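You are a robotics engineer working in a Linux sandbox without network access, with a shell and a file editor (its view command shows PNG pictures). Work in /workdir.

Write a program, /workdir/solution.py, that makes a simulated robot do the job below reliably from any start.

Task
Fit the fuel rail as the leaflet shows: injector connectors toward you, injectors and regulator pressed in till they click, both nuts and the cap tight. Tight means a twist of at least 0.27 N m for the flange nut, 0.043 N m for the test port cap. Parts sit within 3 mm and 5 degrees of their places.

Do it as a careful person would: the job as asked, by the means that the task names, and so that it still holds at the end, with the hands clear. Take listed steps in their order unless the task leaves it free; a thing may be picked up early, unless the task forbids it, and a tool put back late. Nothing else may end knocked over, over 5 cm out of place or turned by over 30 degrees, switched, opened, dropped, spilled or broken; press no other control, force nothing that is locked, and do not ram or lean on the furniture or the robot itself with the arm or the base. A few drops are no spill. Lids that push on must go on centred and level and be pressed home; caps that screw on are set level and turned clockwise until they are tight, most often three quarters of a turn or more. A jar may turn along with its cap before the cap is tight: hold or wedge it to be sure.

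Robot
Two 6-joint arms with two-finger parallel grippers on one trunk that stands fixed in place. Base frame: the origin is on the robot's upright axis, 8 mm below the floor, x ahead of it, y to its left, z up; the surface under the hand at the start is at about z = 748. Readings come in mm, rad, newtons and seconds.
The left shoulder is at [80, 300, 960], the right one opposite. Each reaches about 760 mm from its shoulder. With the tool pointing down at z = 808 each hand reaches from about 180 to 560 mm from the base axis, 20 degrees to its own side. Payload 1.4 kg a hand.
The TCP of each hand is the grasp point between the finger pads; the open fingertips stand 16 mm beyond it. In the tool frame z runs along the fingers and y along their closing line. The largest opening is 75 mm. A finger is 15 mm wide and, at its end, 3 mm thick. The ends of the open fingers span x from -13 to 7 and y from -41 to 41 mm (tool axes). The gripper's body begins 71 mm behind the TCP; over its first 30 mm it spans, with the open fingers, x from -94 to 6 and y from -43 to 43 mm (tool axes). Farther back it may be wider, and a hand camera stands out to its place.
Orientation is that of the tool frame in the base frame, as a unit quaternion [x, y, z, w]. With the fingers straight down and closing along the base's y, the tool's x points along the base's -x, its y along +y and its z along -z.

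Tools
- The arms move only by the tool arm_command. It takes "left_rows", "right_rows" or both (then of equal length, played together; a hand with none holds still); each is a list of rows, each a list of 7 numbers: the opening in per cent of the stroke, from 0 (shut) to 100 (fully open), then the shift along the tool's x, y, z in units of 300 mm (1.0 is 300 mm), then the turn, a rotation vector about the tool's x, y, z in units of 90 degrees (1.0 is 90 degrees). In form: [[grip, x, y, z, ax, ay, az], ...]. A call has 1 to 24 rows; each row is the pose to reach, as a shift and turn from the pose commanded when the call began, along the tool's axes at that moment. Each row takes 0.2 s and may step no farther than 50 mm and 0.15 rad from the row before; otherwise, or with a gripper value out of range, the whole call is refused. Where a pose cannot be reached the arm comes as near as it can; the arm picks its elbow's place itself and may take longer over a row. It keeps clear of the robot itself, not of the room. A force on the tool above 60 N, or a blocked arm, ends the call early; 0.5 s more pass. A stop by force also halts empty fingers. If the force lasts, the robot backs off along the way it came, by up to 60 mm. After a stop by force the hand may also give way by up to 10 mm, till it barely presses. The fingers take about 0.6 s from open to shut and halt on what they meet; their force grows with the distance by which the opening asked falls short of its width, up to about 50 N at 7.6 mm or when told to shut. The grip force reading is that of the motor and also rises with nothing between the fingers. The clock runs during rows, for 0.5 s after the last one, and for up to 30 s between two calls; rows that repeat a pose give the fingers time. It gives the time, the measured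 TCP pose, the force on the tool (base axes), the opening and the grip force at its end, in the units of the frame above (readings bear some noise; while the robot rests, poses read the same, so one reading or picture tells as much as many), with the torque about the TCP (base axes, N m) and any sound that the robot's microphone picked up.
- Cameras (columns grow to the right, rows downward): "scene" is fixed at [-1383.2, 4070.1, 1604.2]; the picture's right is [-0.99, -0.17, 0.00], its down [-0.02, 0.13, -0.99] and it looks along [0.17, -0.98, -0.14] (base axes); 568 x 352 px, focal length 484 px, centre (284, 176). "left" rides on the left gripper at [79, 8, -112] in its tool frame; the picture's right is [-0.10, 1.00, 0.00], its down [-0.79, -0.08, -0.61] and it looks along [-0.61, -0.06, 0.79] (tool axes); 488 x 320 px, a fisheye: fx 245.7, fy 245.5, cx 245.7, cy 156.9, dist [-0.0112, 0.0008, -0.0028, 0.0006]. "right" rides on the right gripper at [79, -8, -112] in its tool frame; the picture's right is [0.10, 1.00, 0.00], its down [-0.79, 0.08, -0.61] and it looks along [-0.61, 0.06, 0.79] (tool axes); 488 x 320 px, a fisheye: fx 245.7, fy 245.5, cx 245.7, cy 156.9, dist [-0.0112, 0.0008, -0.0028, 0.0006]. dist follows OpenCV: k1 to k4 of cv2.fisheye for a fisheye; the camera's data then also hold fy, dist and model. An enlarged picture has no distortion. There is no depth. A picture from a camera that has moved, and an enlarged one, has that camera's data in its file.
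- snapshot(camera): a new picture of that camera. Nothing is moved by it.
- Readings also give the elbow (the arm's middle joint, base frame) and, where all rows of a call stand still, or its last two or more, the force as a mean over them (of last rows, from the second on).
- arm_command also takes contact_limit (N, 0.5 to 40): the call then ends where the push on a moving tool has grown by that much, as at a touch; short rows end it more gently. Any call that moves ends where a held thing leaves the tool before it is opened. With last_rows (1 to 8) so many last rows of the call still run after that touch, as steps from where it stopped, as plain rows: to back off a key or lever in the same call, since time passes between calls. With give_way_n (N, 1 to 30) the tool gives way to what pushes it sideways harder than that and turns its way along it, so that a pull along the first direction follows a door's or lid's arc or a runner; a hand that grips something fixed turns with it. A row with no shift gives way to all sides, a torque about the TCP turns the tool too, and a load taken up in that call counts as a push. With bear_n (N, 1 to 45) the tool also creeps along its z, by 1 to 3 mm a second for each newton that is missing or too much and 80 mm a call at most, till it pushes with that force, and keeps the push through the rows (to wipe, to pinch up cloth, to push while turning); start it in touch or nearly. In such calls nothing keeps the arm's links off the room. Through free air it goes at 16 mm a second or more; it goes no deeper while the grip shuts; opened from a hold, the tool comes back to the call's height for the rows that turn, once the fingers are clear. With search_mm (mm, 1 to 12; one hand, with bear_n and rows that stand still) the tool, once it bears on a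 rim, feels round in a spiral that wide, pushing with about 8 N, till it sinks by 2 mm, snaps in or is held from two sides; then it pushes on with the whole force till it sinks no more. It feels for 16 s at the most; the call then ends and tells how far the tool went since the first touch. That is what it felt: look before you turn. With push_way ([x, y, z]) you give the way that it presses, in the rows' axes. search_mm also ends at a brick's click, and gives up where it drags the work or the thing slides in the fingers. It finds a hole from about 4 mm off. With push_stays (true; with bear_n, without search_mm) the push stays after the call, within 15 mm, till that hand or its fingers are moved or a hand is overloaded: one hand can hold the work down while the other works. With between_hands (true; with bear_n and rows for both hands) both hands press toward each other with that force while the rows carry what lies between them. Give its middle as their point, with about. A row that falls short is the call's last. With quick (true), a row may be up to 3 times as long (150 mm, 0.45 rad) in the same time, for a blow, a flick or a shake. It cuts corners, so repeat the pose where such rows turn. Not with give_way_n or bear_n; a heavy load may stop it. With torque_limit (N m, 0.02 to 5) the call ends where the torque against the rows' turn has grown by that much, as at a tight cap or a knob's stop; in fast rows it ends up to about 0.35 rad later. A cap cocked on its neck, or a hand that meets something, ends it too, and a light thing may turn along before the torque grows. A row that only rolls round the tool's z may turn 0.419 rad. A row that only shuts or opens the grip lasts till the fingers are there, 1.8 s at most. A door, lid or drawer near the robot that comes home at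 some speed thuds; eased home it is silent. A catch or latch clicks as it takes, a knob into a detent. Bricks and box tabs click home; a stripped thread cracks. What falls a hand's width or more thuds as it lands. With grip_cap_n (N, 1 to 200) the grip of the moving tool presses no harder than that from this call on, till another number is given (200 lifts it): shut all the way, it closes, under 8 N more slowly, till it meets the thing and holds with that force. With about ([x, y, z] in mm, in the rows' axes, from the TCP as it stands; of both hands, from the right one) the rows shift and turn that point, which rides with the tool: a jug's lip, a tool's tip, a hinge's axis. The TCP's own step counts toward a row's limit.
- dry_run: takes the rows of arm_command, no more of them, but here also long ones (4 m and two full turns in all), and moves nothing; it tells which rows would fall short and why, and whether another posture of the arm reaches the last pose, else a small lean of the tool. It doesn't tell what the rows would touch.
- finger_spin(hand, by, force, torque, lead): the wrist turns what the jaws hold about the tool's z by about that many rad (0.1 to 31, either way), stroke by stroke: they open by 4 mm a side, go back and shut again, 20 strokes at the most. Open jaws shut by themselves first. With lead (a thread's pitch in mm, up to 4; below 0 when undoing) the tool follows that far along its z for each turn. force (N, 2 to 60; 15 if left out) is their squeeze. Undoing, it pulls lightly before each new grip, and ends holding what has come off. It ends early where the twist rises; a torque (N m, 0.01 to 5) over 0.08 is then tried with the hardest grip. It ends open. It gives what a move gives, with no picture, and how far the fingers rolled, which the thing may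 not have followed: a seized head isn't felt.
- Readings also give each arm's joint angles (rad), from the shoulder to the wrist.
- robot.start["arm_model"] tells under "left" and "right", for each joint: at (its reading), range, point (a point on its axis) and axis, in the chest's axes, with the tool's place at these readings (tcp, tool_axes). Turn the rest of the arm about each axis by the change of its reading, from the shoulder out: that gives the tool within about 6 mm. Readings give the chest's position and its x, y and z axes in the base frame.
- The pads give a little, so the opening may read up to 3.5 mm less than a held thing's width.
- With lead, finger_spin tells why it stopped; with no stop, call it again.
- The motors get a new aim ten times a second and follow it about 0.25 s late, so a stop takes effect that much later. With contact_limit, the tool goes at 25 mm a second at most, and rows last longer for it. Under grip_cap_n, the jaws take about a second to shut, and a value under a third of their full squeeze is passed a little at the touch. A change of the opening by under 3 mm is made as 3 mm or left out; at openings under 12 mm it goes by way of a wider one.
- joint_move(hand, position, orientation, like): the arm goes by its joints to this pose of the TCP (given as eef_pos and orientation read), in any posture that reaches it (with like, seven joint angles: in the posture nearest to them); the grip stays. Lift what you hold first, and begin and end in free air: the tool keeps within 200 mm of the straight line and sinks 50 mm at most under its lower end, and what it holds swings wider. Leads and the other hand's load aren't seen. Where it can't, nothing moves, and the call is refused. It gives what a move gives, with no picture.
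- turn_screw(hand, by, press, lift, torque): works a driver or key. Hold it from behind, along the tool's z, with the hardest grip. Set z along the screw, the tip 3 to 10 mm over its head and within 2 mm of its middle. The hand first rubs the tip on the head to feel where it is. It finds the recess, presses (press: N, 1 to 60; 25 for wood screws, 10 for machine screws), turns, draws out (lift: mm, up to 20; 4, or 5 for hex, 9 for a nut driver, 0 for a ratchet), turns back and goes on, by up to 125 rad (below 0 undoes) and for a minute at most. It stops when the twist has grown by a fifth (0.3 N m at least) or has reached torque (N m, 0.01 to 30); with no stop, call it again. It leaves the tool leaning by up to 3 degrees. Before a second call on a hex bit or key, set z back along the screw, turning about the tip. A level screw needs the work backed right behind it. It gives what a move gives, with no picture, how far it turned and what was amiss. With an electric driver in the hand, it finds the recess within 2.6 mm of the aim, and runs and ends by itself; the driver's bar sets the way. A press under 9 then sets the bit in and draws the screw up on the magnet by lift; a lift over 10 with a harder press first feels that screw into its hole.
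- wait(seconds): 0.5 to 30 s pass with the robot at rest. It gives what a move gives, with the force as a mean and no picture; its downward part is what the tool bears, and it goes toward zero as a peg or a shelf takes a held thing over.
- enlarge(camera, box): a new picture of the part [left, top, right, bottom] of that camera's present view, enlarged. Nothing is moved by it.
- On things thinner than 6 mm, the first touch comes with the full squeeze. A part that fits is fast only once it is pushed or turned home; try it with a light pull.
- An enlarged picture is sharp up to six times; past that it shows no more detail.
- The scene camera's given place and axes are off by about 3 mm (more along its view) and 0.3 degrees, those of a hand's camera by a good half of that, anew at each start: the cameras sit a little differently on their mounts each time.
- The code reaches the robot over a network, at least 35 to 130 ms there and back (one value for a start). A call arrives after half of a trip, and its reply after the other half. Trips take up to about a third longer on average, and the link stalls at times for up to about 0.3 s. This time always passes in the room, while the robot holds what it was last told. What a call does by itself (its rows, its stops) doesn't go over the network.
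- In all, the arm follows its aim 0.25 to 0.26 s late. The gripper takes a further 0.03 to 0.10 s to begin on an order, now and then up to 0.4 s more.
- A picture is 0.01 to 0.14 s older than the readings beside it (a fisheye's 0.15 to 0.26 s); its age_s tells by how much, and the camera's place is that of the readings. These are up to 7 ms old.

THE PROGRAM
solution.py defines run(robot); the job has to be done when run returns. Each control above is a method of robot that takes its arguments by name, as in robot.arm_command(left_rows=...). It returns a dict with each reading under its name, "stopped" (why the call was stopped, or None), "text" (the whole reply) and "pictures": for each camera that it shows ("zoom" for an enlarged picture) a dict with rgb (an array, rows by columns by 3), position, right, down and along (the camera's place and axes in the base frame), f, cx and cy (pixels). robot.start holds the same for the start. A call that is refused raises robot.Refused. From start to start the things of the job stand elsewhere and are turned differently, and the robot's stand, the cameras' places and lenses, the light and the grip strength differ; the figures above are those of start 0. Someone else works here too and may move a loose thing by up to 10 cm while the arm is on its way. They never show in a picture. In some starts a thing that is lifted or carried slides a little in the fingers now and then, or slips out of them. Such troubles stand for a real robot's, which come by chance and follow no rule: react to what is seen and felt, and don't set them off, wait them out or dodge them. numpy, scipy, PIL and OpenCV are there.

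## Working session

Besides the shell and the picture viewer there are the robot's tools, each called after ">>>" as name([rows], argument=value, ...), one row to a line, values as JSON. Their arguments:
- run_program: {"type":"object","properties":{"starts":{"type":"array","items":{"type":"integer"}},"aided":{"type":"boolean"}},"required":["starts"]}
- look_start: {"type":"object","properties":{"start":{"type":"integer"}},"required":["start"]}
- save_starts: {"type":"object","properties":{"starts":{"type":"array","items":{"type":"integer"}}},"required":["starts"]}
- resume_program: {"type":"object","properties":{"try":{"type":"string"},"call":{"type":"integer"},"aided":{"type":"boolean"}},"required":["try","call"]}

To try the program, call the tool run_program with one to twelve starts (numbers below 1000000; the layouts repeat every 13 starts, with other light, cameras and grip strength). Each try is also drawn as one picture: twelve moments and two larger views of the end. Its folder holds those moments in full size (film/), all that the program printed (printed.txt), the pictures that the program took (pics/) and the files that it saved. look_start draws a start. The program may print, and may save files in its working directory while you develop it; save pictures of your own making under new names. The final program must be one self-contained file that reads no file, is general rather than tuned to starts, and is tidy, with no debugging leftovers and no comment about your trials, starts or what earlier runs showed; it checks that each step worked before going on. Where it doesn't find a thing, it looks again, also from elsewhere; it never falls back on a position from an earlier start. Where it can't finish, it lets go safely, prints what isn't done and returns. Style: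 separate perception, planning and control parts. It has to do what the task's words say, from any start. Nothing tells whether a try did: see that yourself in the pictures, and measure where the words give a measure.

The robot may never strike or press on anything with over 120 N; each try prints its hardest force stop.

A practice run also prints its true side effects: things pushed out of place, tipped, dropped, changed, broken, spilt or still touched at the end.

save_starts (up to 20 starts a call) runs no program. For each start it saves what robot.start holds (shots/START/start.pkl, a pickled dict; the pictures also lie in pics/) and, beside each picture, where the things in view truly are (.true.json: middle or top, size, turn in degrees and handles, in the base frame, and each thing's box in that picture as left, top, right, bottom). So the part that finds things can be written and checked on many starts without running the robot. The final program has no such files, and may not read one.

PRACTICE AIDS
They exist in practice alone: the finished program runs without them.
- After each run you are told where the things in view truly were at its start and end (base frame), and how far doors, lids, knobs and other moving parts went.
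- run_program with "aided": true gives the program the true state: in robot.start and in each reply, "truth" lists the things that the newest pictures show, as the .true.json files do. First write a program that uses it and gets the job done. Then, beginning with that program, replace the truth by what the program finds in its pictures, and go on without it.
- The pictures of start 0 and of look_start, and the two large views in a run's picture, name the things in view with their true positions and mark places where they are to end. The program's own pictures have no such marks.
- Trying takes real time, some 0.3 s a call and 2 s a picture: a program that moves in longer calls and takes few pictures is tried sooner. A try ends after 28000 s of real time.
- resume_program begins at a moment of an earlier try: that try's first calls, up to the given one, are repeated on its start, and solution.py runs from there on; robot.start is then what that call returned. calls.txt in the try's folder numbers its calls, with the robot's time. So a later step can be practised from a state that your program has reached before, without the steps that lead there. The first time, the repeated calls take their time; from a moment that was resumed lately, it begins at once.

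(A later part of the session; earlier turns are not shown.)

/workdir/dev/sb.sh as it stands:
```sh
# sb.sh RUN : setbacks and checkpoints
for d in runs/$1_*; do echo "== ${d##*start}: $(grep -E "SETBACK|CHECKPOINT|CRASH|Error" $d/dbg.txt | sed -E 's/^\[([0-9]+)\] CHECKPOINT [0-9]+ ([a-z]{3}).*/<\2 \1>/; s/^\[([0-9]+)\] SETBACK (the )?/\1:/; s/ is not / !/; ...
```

>>> run_program(starts=[143,144,145,146,147,148,149,150,151])

```text
start 143: the program ran to its end; ended at 3648 s after 1485 calls; force stops 0; side effects: none; picture: runs/066_start143/film.png
truly, at the start (base frame, mm): injector seal middle [384.0, 270.0, 783.0], turned -88.0 degrees; injector seal middle [448.0, 273.0, 783.0], turned -88.0 degrees; injector seal middle [512.0, 275.0, 783.0], turned -88.0 degrees; injector seal middle [576.0, 277.0, 783.0], turned -88.0 degrees; fuel rail middle [411.0, -49.0, 773.0], turned -85.0 degrees; rail spacer middle [414.0, -302.0, 783.0], turned -87.0 degrees; rail spacer middle [478.0, -300.0, 783.0], turned -87.0 degrees; green injector middle [507.0, 387.0, 759.0], turned 47.0 degrees; green injector middle [663.0, 385.0, 759.0], turned 111.0 degrees; green injector middle [685.0, 211.0, 759.0], turned -58.0 degrees; flange nut middle [417.0, -371.0, 774.0], turned -87.0 degrees; flange nut middle [481.0, -368.0, 774.0], turned -87.0 degrees; pressure regulator middle [384.0, -466.0, 768.0], turned 94.0 degrees; test port cap middle [550.0, -365.0, 778.0], turned -87.0 degrees; injector block middle [482.0, 236.0, 763.0], turned -88.0 degrees; rail parts block middle [511.0, -332.0, 763.0], turned -87.0 degrees
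truly, at the end (base frame, mm): injector seal middle [531.0, -188.0, 824.0], turned -133.0 degrees; injector seal middle [520.0, 84.0, 824.0], turned 33.0 degrees; injector seal middle [527.0, -98.0, 824.0], turned -88.0 degrees; injector seal middle [524.0, -7.0, 824.0], turned -73.0 degrees; fuel rail middle [547.0, -41.0, 900.0], turned -88.0 degrees; rail spacer middle [574.0, -141.0, 876.0], turned -118.0 degrees; green injector middle [521.0, -189.0, 850.0], turned -88.0 degrees; green injector middle [511.0, 84.0, 850.0], turned -88.0 degrees; green injector middle [518.0, -98.0, 850.0], turned -88.0 degrees; green injector middle [514.0, -7.0, 850.0], turned -88.0 degrees; flange nut middle [573.0, -141.0, 899.0], turned 165.0 degrees; flange nut middle [566.0, 40.0, 899.0], turned 165.0 degrees; pressure regulator middle [531.0, -213.0, 939.0], turned 144.0 degrees; test port cap middle [519.0, 107.0, 923.0], turned 133.0 degrees; nut driver middle [555.0, -497.0, 826.0], turned -65.0 degrees; rail parts block middle [511.0, -332.0, 763.0], turned -87.0 degrees
UNDONE []

start 144: the program ran to its end; ended at 2943 s after 1251 calls; force stops 0; side effects: none; picture: runs/066_start144/film.png
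truly, at the start (base frame, mm): injector seal middle [285.0, 106.0, 771.0], turned -85.0 degrees; injector seal middle [347.0, 111.0, 771.0], turned -85.0 degrees; injector seal middle [408.0, 117.0, 771.0], turned -85.0 degrees; injector seal middle [469.0, 122.0, 771.0], turned -85.0 degrees; fuel rail middle [313.0, -208.0, 762.0], turned -79.0 degrees; rail spacer middle [261.0, -496.0, 772.0], turned -88.0 degrees; rail spacer middle [322.0, -494.0, 772.0], turned -88.0 degrees; green injector middle [448.0, -65.0, 757.0], turned 136.0 degrees; green injector middle [248.0, 158.0, 749.0], turned -55.0 degrees; green injector middle [554.0, -199.0, 754.0], turned 13.0 degrees; green injector middle [525.0, 129.0, 749.0], turned 172.0 degrees; flange nut middle [263.0, -562.0, 763.0], turned -88.0 degrees; flange nut middle [325.0, -560.0, 763.0], turned -88.0 degrees; pressure regulator middle [583.0, -429.0, 757.0], turned -33.0 degrees; test port cap middle [391.0, -557.0, 767.0], turned -88.0 degrees; rail parts block middle [354.0, -526.0, 753.0], turned -88.0 degrees
truly, at the end (base frame, mm): injector seal middle [415.0, -296.0, 811.0], turned -165.0 degrees; injector seal middle [411.0, -384.0, 811.0], turned -137.0 degrees; injector seal middle [418.0, -209.0, 811.0], turned 105.0 degrees; injector seal middle [422.0, -122.0, 811.0], turned -106.0 degrees; fuel rail middle [438.0, -242.0, 883.0], turned -92.0 degrees; rail spacer middle [456.0, -341.0, 861.0], turned -147.0 degrees; rail spacer middle [464.0, -168.0, 861.0], turned -46.0 degrees; green injector middle [410.0, -209.0, 836.0], turned -92.0 degrees; green injector middle [406.0, -296.0, 836.0], turned -92.0 degrees; green injector middle [403.0, -383.0, 836.0], turned -92.0 degrees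; green injector middle [413.0, -122.0, 836.0], turned -92.0 degrees; flange nut middle [456.0, -342.0, 882.0], turned -170.0 degrees; flange nut middle [463.0, -167.0, 882.0], turned 167.0 degrees; pressure regulator middle [410.0, -406.0, 921.0], turned -105.0 degrees; test port cap middle [422.0, -99.0, 906.0], turned -124.0 degrees; rail parts block middle [354.0, -526.0, 753.0], turned -88.0 degrees
UNDONE []

start 145: the program ran to its end; ended at 2576 s after 1140 calls; force stops 0; side effects: none; picture: runs/066_start145/film.png
truly, at the start (base frame, mm): injector seal middle [534.0, 359.0, 763.0], turned -77.0 degrees; injector seal middle [589.0, 372.0, 763.0], turned -77.0 degrees; injector seal middle [643.0, 384.0, 763.0], turned -77.0 degrees; injector seal middle [698.0, 396.0, 763.0], turned -77.0 degrees; fuel rail middle [373.0, 100.0, 755.0], turned -91.0 degrees; rail spacer middle [360.0, -251.0, 764.0], turned -93.0 degrees; rail spacer middle [416.0, -254.0, 764.0], turned -93.0 degrees; green injector middle [466.0, 377.0, 743.0], turned 165.0 degrees; green injector middle [578.0, 92.0, 776.0], turned 178.0 degrees; green injector middle [575.0, 191.0, 746.0], turned 135.0 degrees; flange nut middle [357.0, -311.0, 756.0], turned -93.0 degrees; flange nut middle [413.0, -314.0, 756.0], turned -93.0 degrees; pressure regulator middle [495.0, -159.0, 758.0], turned 164.0 degrees; test port cap middle [473.0, -317.0, 760.0], turned -93.0 degrees; rail parts block middle [442.0, -286.0, 747.0], turned -93.0 degrees; nut driver middle [417.0, -436.0, 802.0], turned -93.0 degrees
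truly, at the end (base frame, mm): injector seal middle [500.0, -112.0, 800.0], turned -140.0 degrees; injector seal middle [521.0, 126.0, 800.0], turned -49.0 degrees; injector seal middle [515.0, 47.0, 800.0], turned -96.0 degrees; injector seal middle [508.0, -32.0, 800.0], turned -87.0 degrees; fuel rail middle [531.0, 15.0, 866.0], turned -95.0 degrees; rail spacer middle [544.0, -75.0, 846.0], turned -124.0 degrees; rail spacer middle [557.0, 83.0, 846.0], turned -23.0 degrees; green injector middle [493.0, -111.0, 823.0], turned -95.0 degrees; green injector middle [506.0, 48.0, 823.0], turned -95.0 degrees; green injector middle [500.0, -32.0, 823.0], turned -94.0 degrees; green injector middle [513.0, 127.0, 823.0], turned -94.0 degrees; flange nut middle [543.0, -75.0, 865.0], turned 28.0 degrees; flange nut middle [557.0, 83.0, 865.0], turned 132.0 degrees; pressure regulator middle [499.0, -133.0, 900.0], turned -126.0 degrees; test port cap middle [523.0, 146.0, 887.0], turned -151.0 degrees; nut driver middle [417.0, -436.0, 802.0], turned -93.0 degrees
UNDONE []

start 146: the program ran to its end; ended at 1900 s after 826 calls; force stops 0; side effects: none; picture: runs/066_start146/film.png
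truly, at the start (base frame, mm): injector seal middle [431.0, 234.0, 763.0], turned -67.0 degrees; injector seal middle [486.0, 257.0, 763.0], turned -67.0 degrees; injector seal middle [541.0, 281.0, 763.0], turned -67.0 degrees; injector seal middle [596.0, 304.0, 763.0], turned -67.0 degrees; fuel rail middle [395.0, -80.0, 754.0], turned -95.0 degrees; rail spacer middle [345.0, -320.0, 764.0], turned -91.0 degrees; rail spacer middle [404.0, -322.0, 764.0], turned -91.0 degrees; green injector middle [570.0, 87.0, 750.0], turned -110.0 degrees; green injector middle [668.0, 279.0, 741.0], turned -151.0 degrees; green injector middle [288.0, 255.0, 741.0], turned 179.0 degrees; green injector middle [512.0, 334.0, 741.0], turned -10.0 degrees; flange nut middle [343.0, -384.0, 755.0], turned -91.0 degrees; flange nut middle [403.0, -385.0, 755.0], turned -91.0 degrees; pressure regulator middle [469.0, -327.0, 767.0], turned -91.0 degrees; test port cap middle [468.0, -387.0, 759.0], turned -91.0 degrees; rail parts block middle [433.0, -354.0, 745.0], turned -91.0 degrees
truly, at the end (base frame, mm): injector seal middle [493.0, -210.0, 802.0], turned -40.0 degrees; injector seal middle [491.0, -126.0, 802.0], turned -121.0 degrees; injector seal middle [488.0, 44.0, 802.0], turned 72.0 degrees; injector seal middle [490.0, -41.0, 802.0], turned -118.0 degrees; fuel rail middle [367.0, -106.0, 754.0], turned 107.0 degrees; rail spacer middle [532.0, -167.0, 851.0], turned -122.0 degrees; rail spacer middle [531.0, 2.0, 851.0], turned -104.0 degrees; green injector middle [480.0, 44.0, 826.0], turned -89.0 degrees; green injector middle [482.0, -41.0, 826.0], turned -89.0 degrees; green injector middle [484.0, -210.0, 826.0], turned -89.0 degrees; green injector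 middle [483.0, -126.0, 826.0], turned -89.0 degrees; flange nut middle [343.0, -384.0, 755.0], turned -91.0 degrees; flange nut middle [403.0, -385.0, 755.0], turned -91.0 degrees; pressure regulator middle [469.0, -327.0, 767.0], turned -91.0 degrees; test port cap middle [468.0, -387.0, 759.0], turned -91.0 degrees; nut driver middle [465.0, -521.0, 804.0], turned -88.0 degrees
UNDONE ['1 rail', '2 nut', '1 cap', '1 regulator']

start 147: the program ran to its end; ended at 3204 s after 1466 calls; force stops 0; side effects: none; picture: runs/066_start147/film.png
truly, at the start (base frame, mm): injector seal middle [388.0, 308.0, 780.0], turned -90.0 degrees; injector seal middle [452.0, 308.0, 780.0], turned -90.0 degrees; injector seal middle [516.0, 309.0, 780.0], turned -90.0 degrees; injector seal middle [581.0, 309.0, 780.0], turned -90.0 degrees; fuel rail middle [409.0, -25.0, 770.0], turned -91.0 degrees; rail spacer middle [393.0, -276.0, 780.0], turned -90.0 degrees; rail spacer middle [457.0, -275.0, 780.0], turned -90.0 degrees; green injector middle [317.0, 208.0, 756.0], turned 157.0 degrees; green injector middle [487.0, 405.0, 756.0], turned -39.0 degrees; flange nut middle [394.0, -344.0, 771.0], turned -90.0 degrees; flange nut middle [458.0, -343.0, 771.0], turned -90.0 degrees; pressure regulator middle [580.0, -206.0, 774.0], turned -41.0 degrees; test port cap middle [527.0, -343.0, 775.0], turned -90.0 degrees; rail parts block middle [489.0, -309.0, 760.0], turned -90.0 degrees; nut driver middle [462.0, -475.0, 823.0], turned -104.0 degrees; nut driver stand middle [462.0, -475.0, 764.0], turned -104.0 degrees
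truly, at the end (base frame, mm): injector seal middle [521.0, -155.0, 821.0], turned -132.0 degrees; injector seal middle [519.0, 117.0, 821.0], turned 150.0 degrees; injector seal middle [521.0, -64.0, 821.0], turned -120.0 degrees; injector seal middle [520.0, 26.0, 821.0], turned -118.0 degrees; fuel rail middle [542.0, -8.0, 897.0], turned -90.0 degrees; green injector middle [512.0, -155.0, 847.0], turned -88.0 degrees; green injector middle [511.0, -64.0, 847.0], turned -91.0 degrees; green injector middle [510.0, 118.0, 847.0], turned -90.0 degrees; green injector middle [511.0, 27.0, 847.0], turned -90.0 degrees; flange nut middle [565.0, -109.0, 896.0], turned -158.0 degrees; flange nut middle [564.0, 73.0, 896.0], turned -102.0 degrees; pressure regulator middle [521.0, -180.0, 936.0], turned 128.0 degrees; test port cap middle [519.0, 141.0, 920.0], turned 155.0 degrees; nut driver middle [461.0, -475.0, 823.0], turned -104.0 degrees; nut driver stand middle [461.0, -475.0, 764.0], turned -104.0 degrees; rail parts block middle [490.0, -309.0, 760.0], turned -90.0 degrees
UNDONE []

start 148: the program ran to its end; ended at 3151 s after 1325 calls; force stops 0; side effects: none; picture: runs/066_start148/film.png
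truly, at the start (base frame, mm): injector seal middle [417.0, 251.0, 761.0], turned -79.0 degrees; injector seal middle [472.0, 262.0, 761.0], turned -79.0 degrees; injector seal middle [527.0, 272.0, 761.0], turned -79.0 degrees; injector seal middle [582.0, 283.0, 761.0], turned -79.0 degrees; fuel rail middle [459.0, -45.0, 753.0], turned 91.0 degrees; rail spacer middle [502.0, -301.0, 762.0], turned -92.0 degrees; rail spacer middle [558.0, -304.0, 762.0], turned -92.0 degrees; green injector middle [376.0, -54.0, 741.0], turned -59.0 degrees; green injector middle [695.0, 284.0, 741.0], turned 5.0 degrees; green injector middle [443.0, 345.0, 741.0], turned -49.0 degrees; flange nut middle [499.0, -361.0, 754.0], turned -92.0 degrees; flange nut middle [555.0, -363.0, 754.0], turned -92.0 degrees; pressure regulator middle [617.0, -254.0, 748.0], turned -99.0 degrees; test port cap middle [616.0, -366.0, 758.0], turned -92.0 degrees; nut driver middle [513.0, -484.0, 800.0], turned -79.0 degrees; nut driver stand middle [513.0, -484.0, 747.0], turned -79.0 degrees
truly, at the end (base frame, mm): injector seal middle [570.0, -154.0, 798.0], turned -57.0 degrees; injector seal middle [560.0, 84.0, 798.0], turned -147.0 degrees; injector seal middle [566.0, -75.0, 798.0], turned -133.0 degrees; injector seal middle [563.0, 4.0, 798.0], turned -133.0 degrees; fuel rail middle [583.0, -24.0, 864.0], turned -88.0 degrees; rail spacer middle [606.0, -114.0, 843.0], turned -133.0 degrees; rail spacer middle [600.0, 45.0, 843.0], turned -87.0 degrees; green injector middle [552.0, 83.0, 820.0], turned -89.0 degrees; green injector middle [555.0, 4.0, 820.0], turned -89.0 degrees; green injector middle [558.0, -76.0, 820.0], turned -88.0 degrees; green injector middle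 [561.0, -155.0, 820.0], turned -88.0 degrees; flange nut middle [607.0, -113.0, 863.0], turned -81.0 degrees; flange nut middle [600.0, 45.0, 863.0], turned -34.0 degrees; pressure regulator middle [569.0, -175.0, 898.0], turned 61.0 degrees; test port cap middle [559.0, 105.0, 884.0], turned 36.0 degrees; nut driver middle [513.0, -484.0, 800.0], turned -81.0 degrees
UNDONE []

start 149: the program ran to its end; ended at 2645 s after 1187 calls; force stops 0; side effects: none; picture: runs/066_start149/film.png
truly, at the start (base frame, mm): injector seal middle [431.0, 266.0, 778.0], turned -93.0 degrees; injector seal middle [488.0, 263.0, 778.0], turned -93.0 degrees; injector seal middle [545.0, 259.0, 778.0], turned -93.0 degrees; fuel rail middle [352.0, -77.0, 769.0], turned -94.0 degrees; rail spacer middle [445.0, -305.0, 778.0], turned -100.0 degrees; rail spacer middle [502.0, -315.0, 778.0], turned -100.0 degrees; green injector middle [454.0, 41.0, 758.0], turned -154.0 degrees; green injector middle [508.0, 122.0, 764.0], turned 85.0 degrees; green injector middle [523.0, 340.0, 757.0], turned 71.0 degrees; flange nut middle [435.0, -365.0, 770.0], turned -100.0 degrees; flange nut middle [491.0, -375.0, 770.0], turned -100.0 degrees; pressure regulator middle [659.0, -183.0, 766.0], turned -13.0 degrees; test port cap middle [552.0, -385.0, 774.0], turned -100.0 degrees; injector block middle [514.0, 228.0, 760.0], turned -93.0 degrees; rail parts block middle [524.0, -350.0, 761.0], turned -100.0 degrees
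truly, at the end (base frame, mm): injector seal middle [513.0, -186.0, 815.0], turned -111.0 degrees; injector seal middle [520.0, -105.0, 815.0], turned -102.0 degrees; injector seal middle [531.0, 56.0, 815.0], turned -110.0 degrees; injector seal middle [525.0, -25.0, 815.0], turned -94.0 degrees; fuel rail middle [543.0, -57.0, 882.0], turned -94.0 degrees; rail spacer middle [556.0, -148.0, 861.0], turned -94.0 degrees; rail spacer middle [568.0, 13.0, 861.0], turned -48.0 degrees; green injector middle [518.0, -24.0, 838.0], turned -93.0 degrees; green injector middle [506.0, -185.0, 838.0], turned -94.0 degrees; green injector middle [523.0, 57.0, 838.0], turned -94.0 degrees; green injector middle [512.0, -105.0, 838.0], turned -94.0 degrees; flange nut middle [556.0, -148.0, 881.0], turned 109.0 degrees; flange nut middle [568.0, 13.0, 881.0], turned 146.0 degrees; pressure regulator middle [512.0, -208.0, 917.0], turned -10.0 degrees; test port cap middle [533.0, 77.0, 903.0], turned 100.0 degrees; nut driver middle [466.0, -515.0, 817.0], turned -130.0 degrees
UNDONE []

start 150: the program ran to its end; ended at 2569 s after 1194 calls; force stops 0; side effects: none; picture: runs/066_start150/film.png
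truly, at the start (base frame, mm): injector seal middle [378.0, 291.0, 772.0], turned -85.0 degrees; injector seal middle [437.0, 296.0, 772.0], turned -85.0 degrees; injector seal middle [496.0, 302.0, 772.0], turned -85.0 degrees; injector seal middle [555.0, 307.0, 772.0], turned -85.0 degrees; fuel rail middle [414.0, -12.0, 763.0], turned -80.0 degrees; rail spacer middle [407.0, -294.0, 772.0], turned -82.0 degrees; rail spacer middle [466.0, -285.0, 772.0], turned -82.0 degrees; green injector middle [521.0, 185.0, 750.0], turned 98.0 degrees; green injector middle [658.0, 174.0, 750.0], turned -104.0 degrees; green injector middle [494.0, 366.0, 750.0], turned -147.0 degrees; green injector middle [385.0, 383.0, 750.0], turned 117.0 degrees; flange nut middle [416.0, -356.0, 764.0], turned -82.0 degrees; flange nut middle [475.0, -348.0, 764.0], turned -82.0 degrees; pressure regulator middle [707.0, -93.0, 758.0], turned 7.0 degrees; test port cap middle [538.0, -339.0, 768.0], turned -82.0 degrees; nut driver middle [548.0, -473.0, 812.0], turned -88.0 degrees
truly, at the end (base frame, mm): injector seal middle [520.0, 104.0, 810.0], turned 146.0 degrees; injector seal middle [543.0, -146.0, 810.0], turned -85.0 degrees; injector seal middle [535.0, -63.0, 810.0], turned -99.0 degrees; injector seal middle [527.0, 21.0, 810.0], turned -99.0 degrees; fuel rail middle [551.0, -9.0, 880.0], turned -85.0 degrees; rail spacer middle [579.0, -101.0, 858.0], turned -24.0 degrees; rail spacer middle [564.0, 66.0, 858.0], turned -69.0 degrees; green injector middle [526.0, -64.0, 834.0], turned -85.0 degrees; green injector middle [534.0, -147.0, 834.0], turned -85.0 degrees; green injector middle [519.0, 20.0, 834.0], turned -86.0 degrees; green injector middle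 [511.0, 104.0, 834.0], turned -85.0 degrees; flange nut middle [580.0, -101.0, 879.0], turned -57.0 degrees; flange nut middle [565.0, 66.0, 879.0], turned -61.0 degrees; pressure regulator middle [545.0, -169.0, 916.0], turned -9.0 degrees; test port cap middle [518.0, 126.0, 902.0], turned -61.0 degrees; nut driver middle [548.0, -473.0, 812.0], turned -88.0 degrees
UNDONE []

start 151: the program ran to its end; ended at 2979 s after 1318 calls; force stops 0; side effects: none; picture: runs/066_start151/film.png
truly, at the start (base frame, mm): injector seal middle [392.0, 172.0, 771.0], turned -92.0 degrees; injector seal middle [449.0, 171.0, 771.0], turned -92.0 degrees; injector seal middle [506.0, 169.0, 771.0], turned -92.0 degrees; injector seal middle [563.0, 168.0, 771.0], turned -92.0 degrees; fuel rail middle [374.0, -123.0, 762.0], turned -100.0 degrees; rail spacer middle [349.0, -365.0, 771.0], turned -93.0 degrees; rail spacer middle [406.0, -368.0, 771.0], turned -93.0 degrees; green injector middle [432.0, 259.0, 750.0], turned 165.0 degrees; green injector middle [636.0, 229.0, 750.0], turned 111.0 degrees; flange nut middle [346.0, -426.0, 763.0], turned -93.0 degrees; flange nut middle [403.0, -428.0, 763.0], turned -93.0 degrees; pressure regulator middle [467.0, -374.0, 774.0], turned -93.0 degrees; test port cap middle [465.0, -431.0, 767.0], turned -93.0 degrees; injector block middle [476.0, 137.0, 753.0], turned -92.0 degrees; rail parts block middle [433.0, -399.0, 754.0], turned -93.0 degrees
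truly, at the end (base frame, mm): injector seal middle [502.0, -275.0, 808.0], turned -135.0 degrees; injector seal middle [504.0, -195.0, 808.0], turned -91.0 degrees; injector seal middle [506.0, -114.0, 808.0], turned -106.0 degrees; injector seal middle [508.0, -33.0, 808.0], turned -76.0 degrees; fuel rail middle [525.0, -145.0, 875.0], turned -92.0 degrees; rail spacer middle [547.0, -75.0, 854.0], turned -122.0 degrees; green injector middle [498.0, -114.0, 831.0], turned -91.0 degrees; green injector middle [494.0, -275.0, 831.0], turned -91.0 degrees; green injector middle [496.0, -194.0, 831.0], turned -92.0 degrees; green injector middle [501.0, -33.0, 831.0], turned -91.0 degrees; flange nut middle [543.0, -236.0, 874.0], turned 79.0 degrees; flange nut middle [547.0, -75.0, 874.0], turned 111.0 degrees; pressure regulator middle [501.0, -297.0, 909.0], turned -97.0 degrees; test port cap middle [508.0, -12.0, 896.0], turned -21.0 degrees; rail parts block middle [433.0, -399.0, 754.0], turned -93.0 degrees; nut driver middle [593.0, -582.0, 810.0], turned -79.0 degrees
UNDONE []
```

```bash
cd /workdir && bash dev/sb.sh 066 | cut -c1-700
```

```text
== 143: <sur 137>;140:injector !where it was ;147:injector !where it was ;154:injector !where it was ;<lai 462>;<sea 620>;<inj 848>;<spa 896>;<rai 930>;<nut 1344>;<cap 1449>;<reg 1481>;
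== 144: <sur 219>;<lai 239>;<sea 392>;544:right stop stopped in row 7 (right han;576:manifold !where it was ;<inj 699>;<spa 754>;<rai 789>;<nut 1093>;<cap 1194>;<reg 1245>;
== 145: <sur 133>;173:noway injector ;<lai 182>;<sea 357>;<inj 556>;<spa 608>;<rai 642>;<nut 980>;<cap 1086>;<reg 1136>;
== 146: <sur 137>;<lai 154>;252:left stop stopped in row 5 (left hand);<sea 312>;<inj 576>;<spa 629>;639:right stop stopped in row 11 (right ha;664:rail !where it was ;676:rail !inhand ;689:rail !inhand ;702:rail !inhand ;715:rail !inhand ;728:rail !inhand ;741:rail !inhand ;754:rail !inhand ;767:rail !inhand ;780:rail !where it was ;788:rail !where it was ;797:rail !where it was ;814:rail !inhand ;<rai 816>;
== 147: <sur 141>;158:noway injector ;325:driver does not go in ;387:driver does not go in ;<lai 411>;<sea 548>;628:injector !where it was ;<inj 820>;<spa 868>;<rai 909>;<nut 1299>;<cap 1410>;1424:right stop stopped in row 12 (right h;<reg 1461>;
== 148: <sur 138>;164:noway injector ;251:injector cannot be pushed ;253:injector cannot be pushed ;255:injector cannot be pushed ;257:injector cannot be pushed ;<lai 294>;<sea 431>;<inj 703>;<spa 753>;<rai 805>;890:nut !on its thread ;<nut 1184>;<cap 1284>;<reg 1321>;
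== 149: <sur 129>;<lai 158>;<sea 300>;<inj 519>;<spa 567>;<rai 600>;821:nut !where it was ;<nut 1055>;<cap 1154>;<reg 1183>;
== 150: <sur 128>;<lai 162>;281:seal !where it was ;<sea 348>;<inj 569>;<spa 620>;<rai 653>;<nut 1044>;<cap 1143>;<reg 1190>;
== 151: <sur 187>;193:injector !where it was ;203:injector !where it was ;213:injector !where it was ;<lai 298>;<sea 440>;445:injector !where it was ;454:injector !where it was ;540:injector !where it was ;549:injector !where it was ;631:injector !where it was ;<inj 770>;<spa 818>;<rai 849>;<nut 1191>;<cap 1286>;<reg 1314>;
```

```bash
cd /workdir && cat dev/d.sh dev/sb.sh; ls; ls runs 2>/dev/null | tail -15; wc -l src/*
```

```text
# d.sh RUN_START from to : compact log
awk -v a=$2 -v b=$3 '{c=substr($1,2)+0} c>=a&&c<=b' runs/$1/dbg.txt | grep -v "^\[[0-9]*\] TEXT stopped" | sed -E 's/ +/ /g; s/\[ /[/g; s/ \]/]/g; s/m 0\./m ./; s/([0-9]\.[0-9])[0-9]+([] ])/\1\2/g; s/true-believed/tb/' | cut -c1-${W:-150}
# sb.sh RUN : setbacks and checkpoints
for d in runs/$1_*; do echo "== ${d##*start}: $(grep -E "SETBACK|CHECKPOINT|CRASH|Error" $d/dbg.txt | sed -E 's/^\[([0-9]+)\] CHECKPOINT [0-9]+ ([a-z]{3}).*/<\2 \1>/; s/^\[([0-9]+)\] SETBACK (the )?/\1:/; s/ is not / !/; s/there is no way to bring the (.*) to its place/noway \1/; s/in the hand as it was taken/inhand/; s/ arm was stopped: / stop /; s/ the / /g' | cut -c1-42 | tr '\n' ';')"; done
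dev
pics
runs
shots
solution.py
src
start0
065_start135
065_start136
065_start138
065_start139
065_start140
065_start141
066_start143
066_start144
066_start145
066_start146
066_start147
066_start148
066_start149
066_start150
066_start151
   232 src/a_geometry.py
   217 src/b_shape.py
   317 src/c_things.py
   283 src/d_vision.py
   129 src/e_calibration.py
   314 src/f_search.py
   250 src/g_planning.py
   509 src/h_grasping.py
   259 src/i_control.py
   247 src/j_survey.py
   660 src/k_handling.py
   264 src/l_job.py
  3681 total
```

```bash
cd /workdir && W=190 bash dev/d.sh 066_start146 625 705
```

```text
[625] lowered [-0.2 -0.5 -0.4] [4.9 0.8 3.5]
[628] see manifold m .86 n 372 [0.5 -0.5 0.3] [-0.0 -0.1 -0.0]
[628] see spacer m .78 n 326 [-0.9 0.1 0.0] [-0.0 0.0 -0.]
[628] RESULT 0.9 mm .1 deg None
[629] CHECKPOINT 629 spacer cpu 251
[629] plan rail 1.0 R(20/0>19/0)
[632] see rail m .78 n 567 [0.4 1.5 -2.6] [0.1 0.0 0.0]
[632] room 9.0 1.0 [-0.4 -1.5 4.4]
[634] see rail m .79 n 595 [0.0 -0.4 -0.5] [0.1 0.0 -0.1]
[635] at grip [0.7 -0.6 0.3] [-3.6 -2.8 1.9]
[636] gripped 19.9 19.9 [-0.5 -0.3 -0.3] [-1.9 -0.5 -0.0]
[638] see held rail m .76 n 474 [0.0 0.2 0.3] [-0.0 -0.2 -0.0]
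[639] SETBACK the right arm was stopped: stopped in row 11 (right hand): the held thing left the tool; the commanded pose is now the measured one 
[643] wider 0.3 0.46
[643] see rail m .46 n 828 [-24.9 -5.0 9.8] [10.0 15.6 7.6]
[645] patch [440. -100. 757.6] 8 8 8
[648] patch [440. -100. 757.6] 8 8 8
[648] rail [0.3 0.3 0.3 0.3 0.3 0.3 0.3 0.3 0.3 0.3]
[650] patch [465. -125. 800.2] 24 34 21
[652] patch [515. -125. 800.1] 6 11 5
[654] patch [340. -75. 752.0] 2 5 2
[657] patch [515. -25. 795.5] 2 3 2
[660] patch [565. -150. 757.6] 1 1 1
[660] rail [0.4 0.4 0.3 0.2 0.4 0.3 0.3 0.4 0.3 0.3]
[660] plan rail 1.2 R(9/0>9/0)
[662] wider 0.5 0.57
[662] see rail m .54 n 470 [-3.3 0.2 -1.8] [0.0 0. 0.4]
[662] room 9.0 0.6 [3.3 -0.2 5.8]
[664] wider 0.5 0.53
[664] see rail m .52 n 459 [-0.3 0.5 -0.2] [0.0 0. 0.0]
[664] SETBACK the rail is not where it was 
[668] wider 0.5 0.61
[668] see rail m .58 n 533 [-1.0 0.2 0.0] [0.5 -5.5 -0.3]
[668] plan rail 1.6 R(11/5>9/0)
[670] wider 0.5 0.61
[670] see rail m .55 n 470 [1.4 2.0 1.1] [-0. -0.0 0.3]
[670] room 9.0 0.7 [-1.4 -2.0 -1.1]
[672] wider 0.5 0.53
[672] see rail m .52 n 462 [-0.7 -0.2 0.0] [-0.0 -0.0 -0.2]
[673] at grip [0.2 -0.3 -0.1] [-0.6 0.1 2.3]
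[674] gripped 19.9 19.9 [-3.0 -1. -0.3] [-2.8 -4.3 3.8]
[676] wider 0.4 0.55
[676] see held rail m .49 n 380 [0.0 0.1 0.0] [-3.0 0.0 0.4]
[676] SETBACK the rail is not in the hand as it was taken 
[677] plan rail 1.2 R(11/6>10/0)
[681] see manifold m .79 n 331 [1.3 1.0 1.0] [0.0 -0.0 0.0]
[684] see manifold m .72 n 532 [0.5 -0.1 0.3] [-0. 0. -0.2]
[685] at 6 [-0.6 -0.6 5.3] [-0.0 0.2 -0.2] [-4.8 -1.8 -4.2]
[686] see manifold m .80 n 503 [0.3 -0.2 -0.0] [-0.0 -0.0 -0.0]
[689] see manifold m .72 n 1536 [-0.7 0.6 -0.1] [0.0 0.1 -0.1]
[689] wider 0.3 0.48
[689] see held rail m .39 n 2146 [0.2 0.6 0.6] [1.0 1.1 0.1]
[689] SETBACK the rail is not in the hand as it was taken 
[690] plan rail 1.4 R(11/6>10/0)
[694] see manifold m .80 n 333 [1.9 0. 1.] [0.0 -0.0 0.]
[697] see manifold m .73 n 584 [0.1 0.1 0.7] [-0.0 0.0 -0.2]
[698] at 6 [0.1 -0.3 6.6] [0.0 0.1 0.2] [-0.8 1. -1.3]
[699] see manifold m .79 n 515 [-0.3 0.4 -0.2] [0.1 0.0 0.0]
[702] see manifold m .67 n 1506 [0.1 0.9 -0.7] [0.1 0.0 0.0]
[702] wider 0.4 0.46
[702] see held rail m .40 n 2090 [-0.0 -0.8 0.4] [0.2 -0.7 0.5]
[702] SETBACK the rail is not in the hand as it was taken 
[703] plan rail 1.7 R(11/6>10/0)
```

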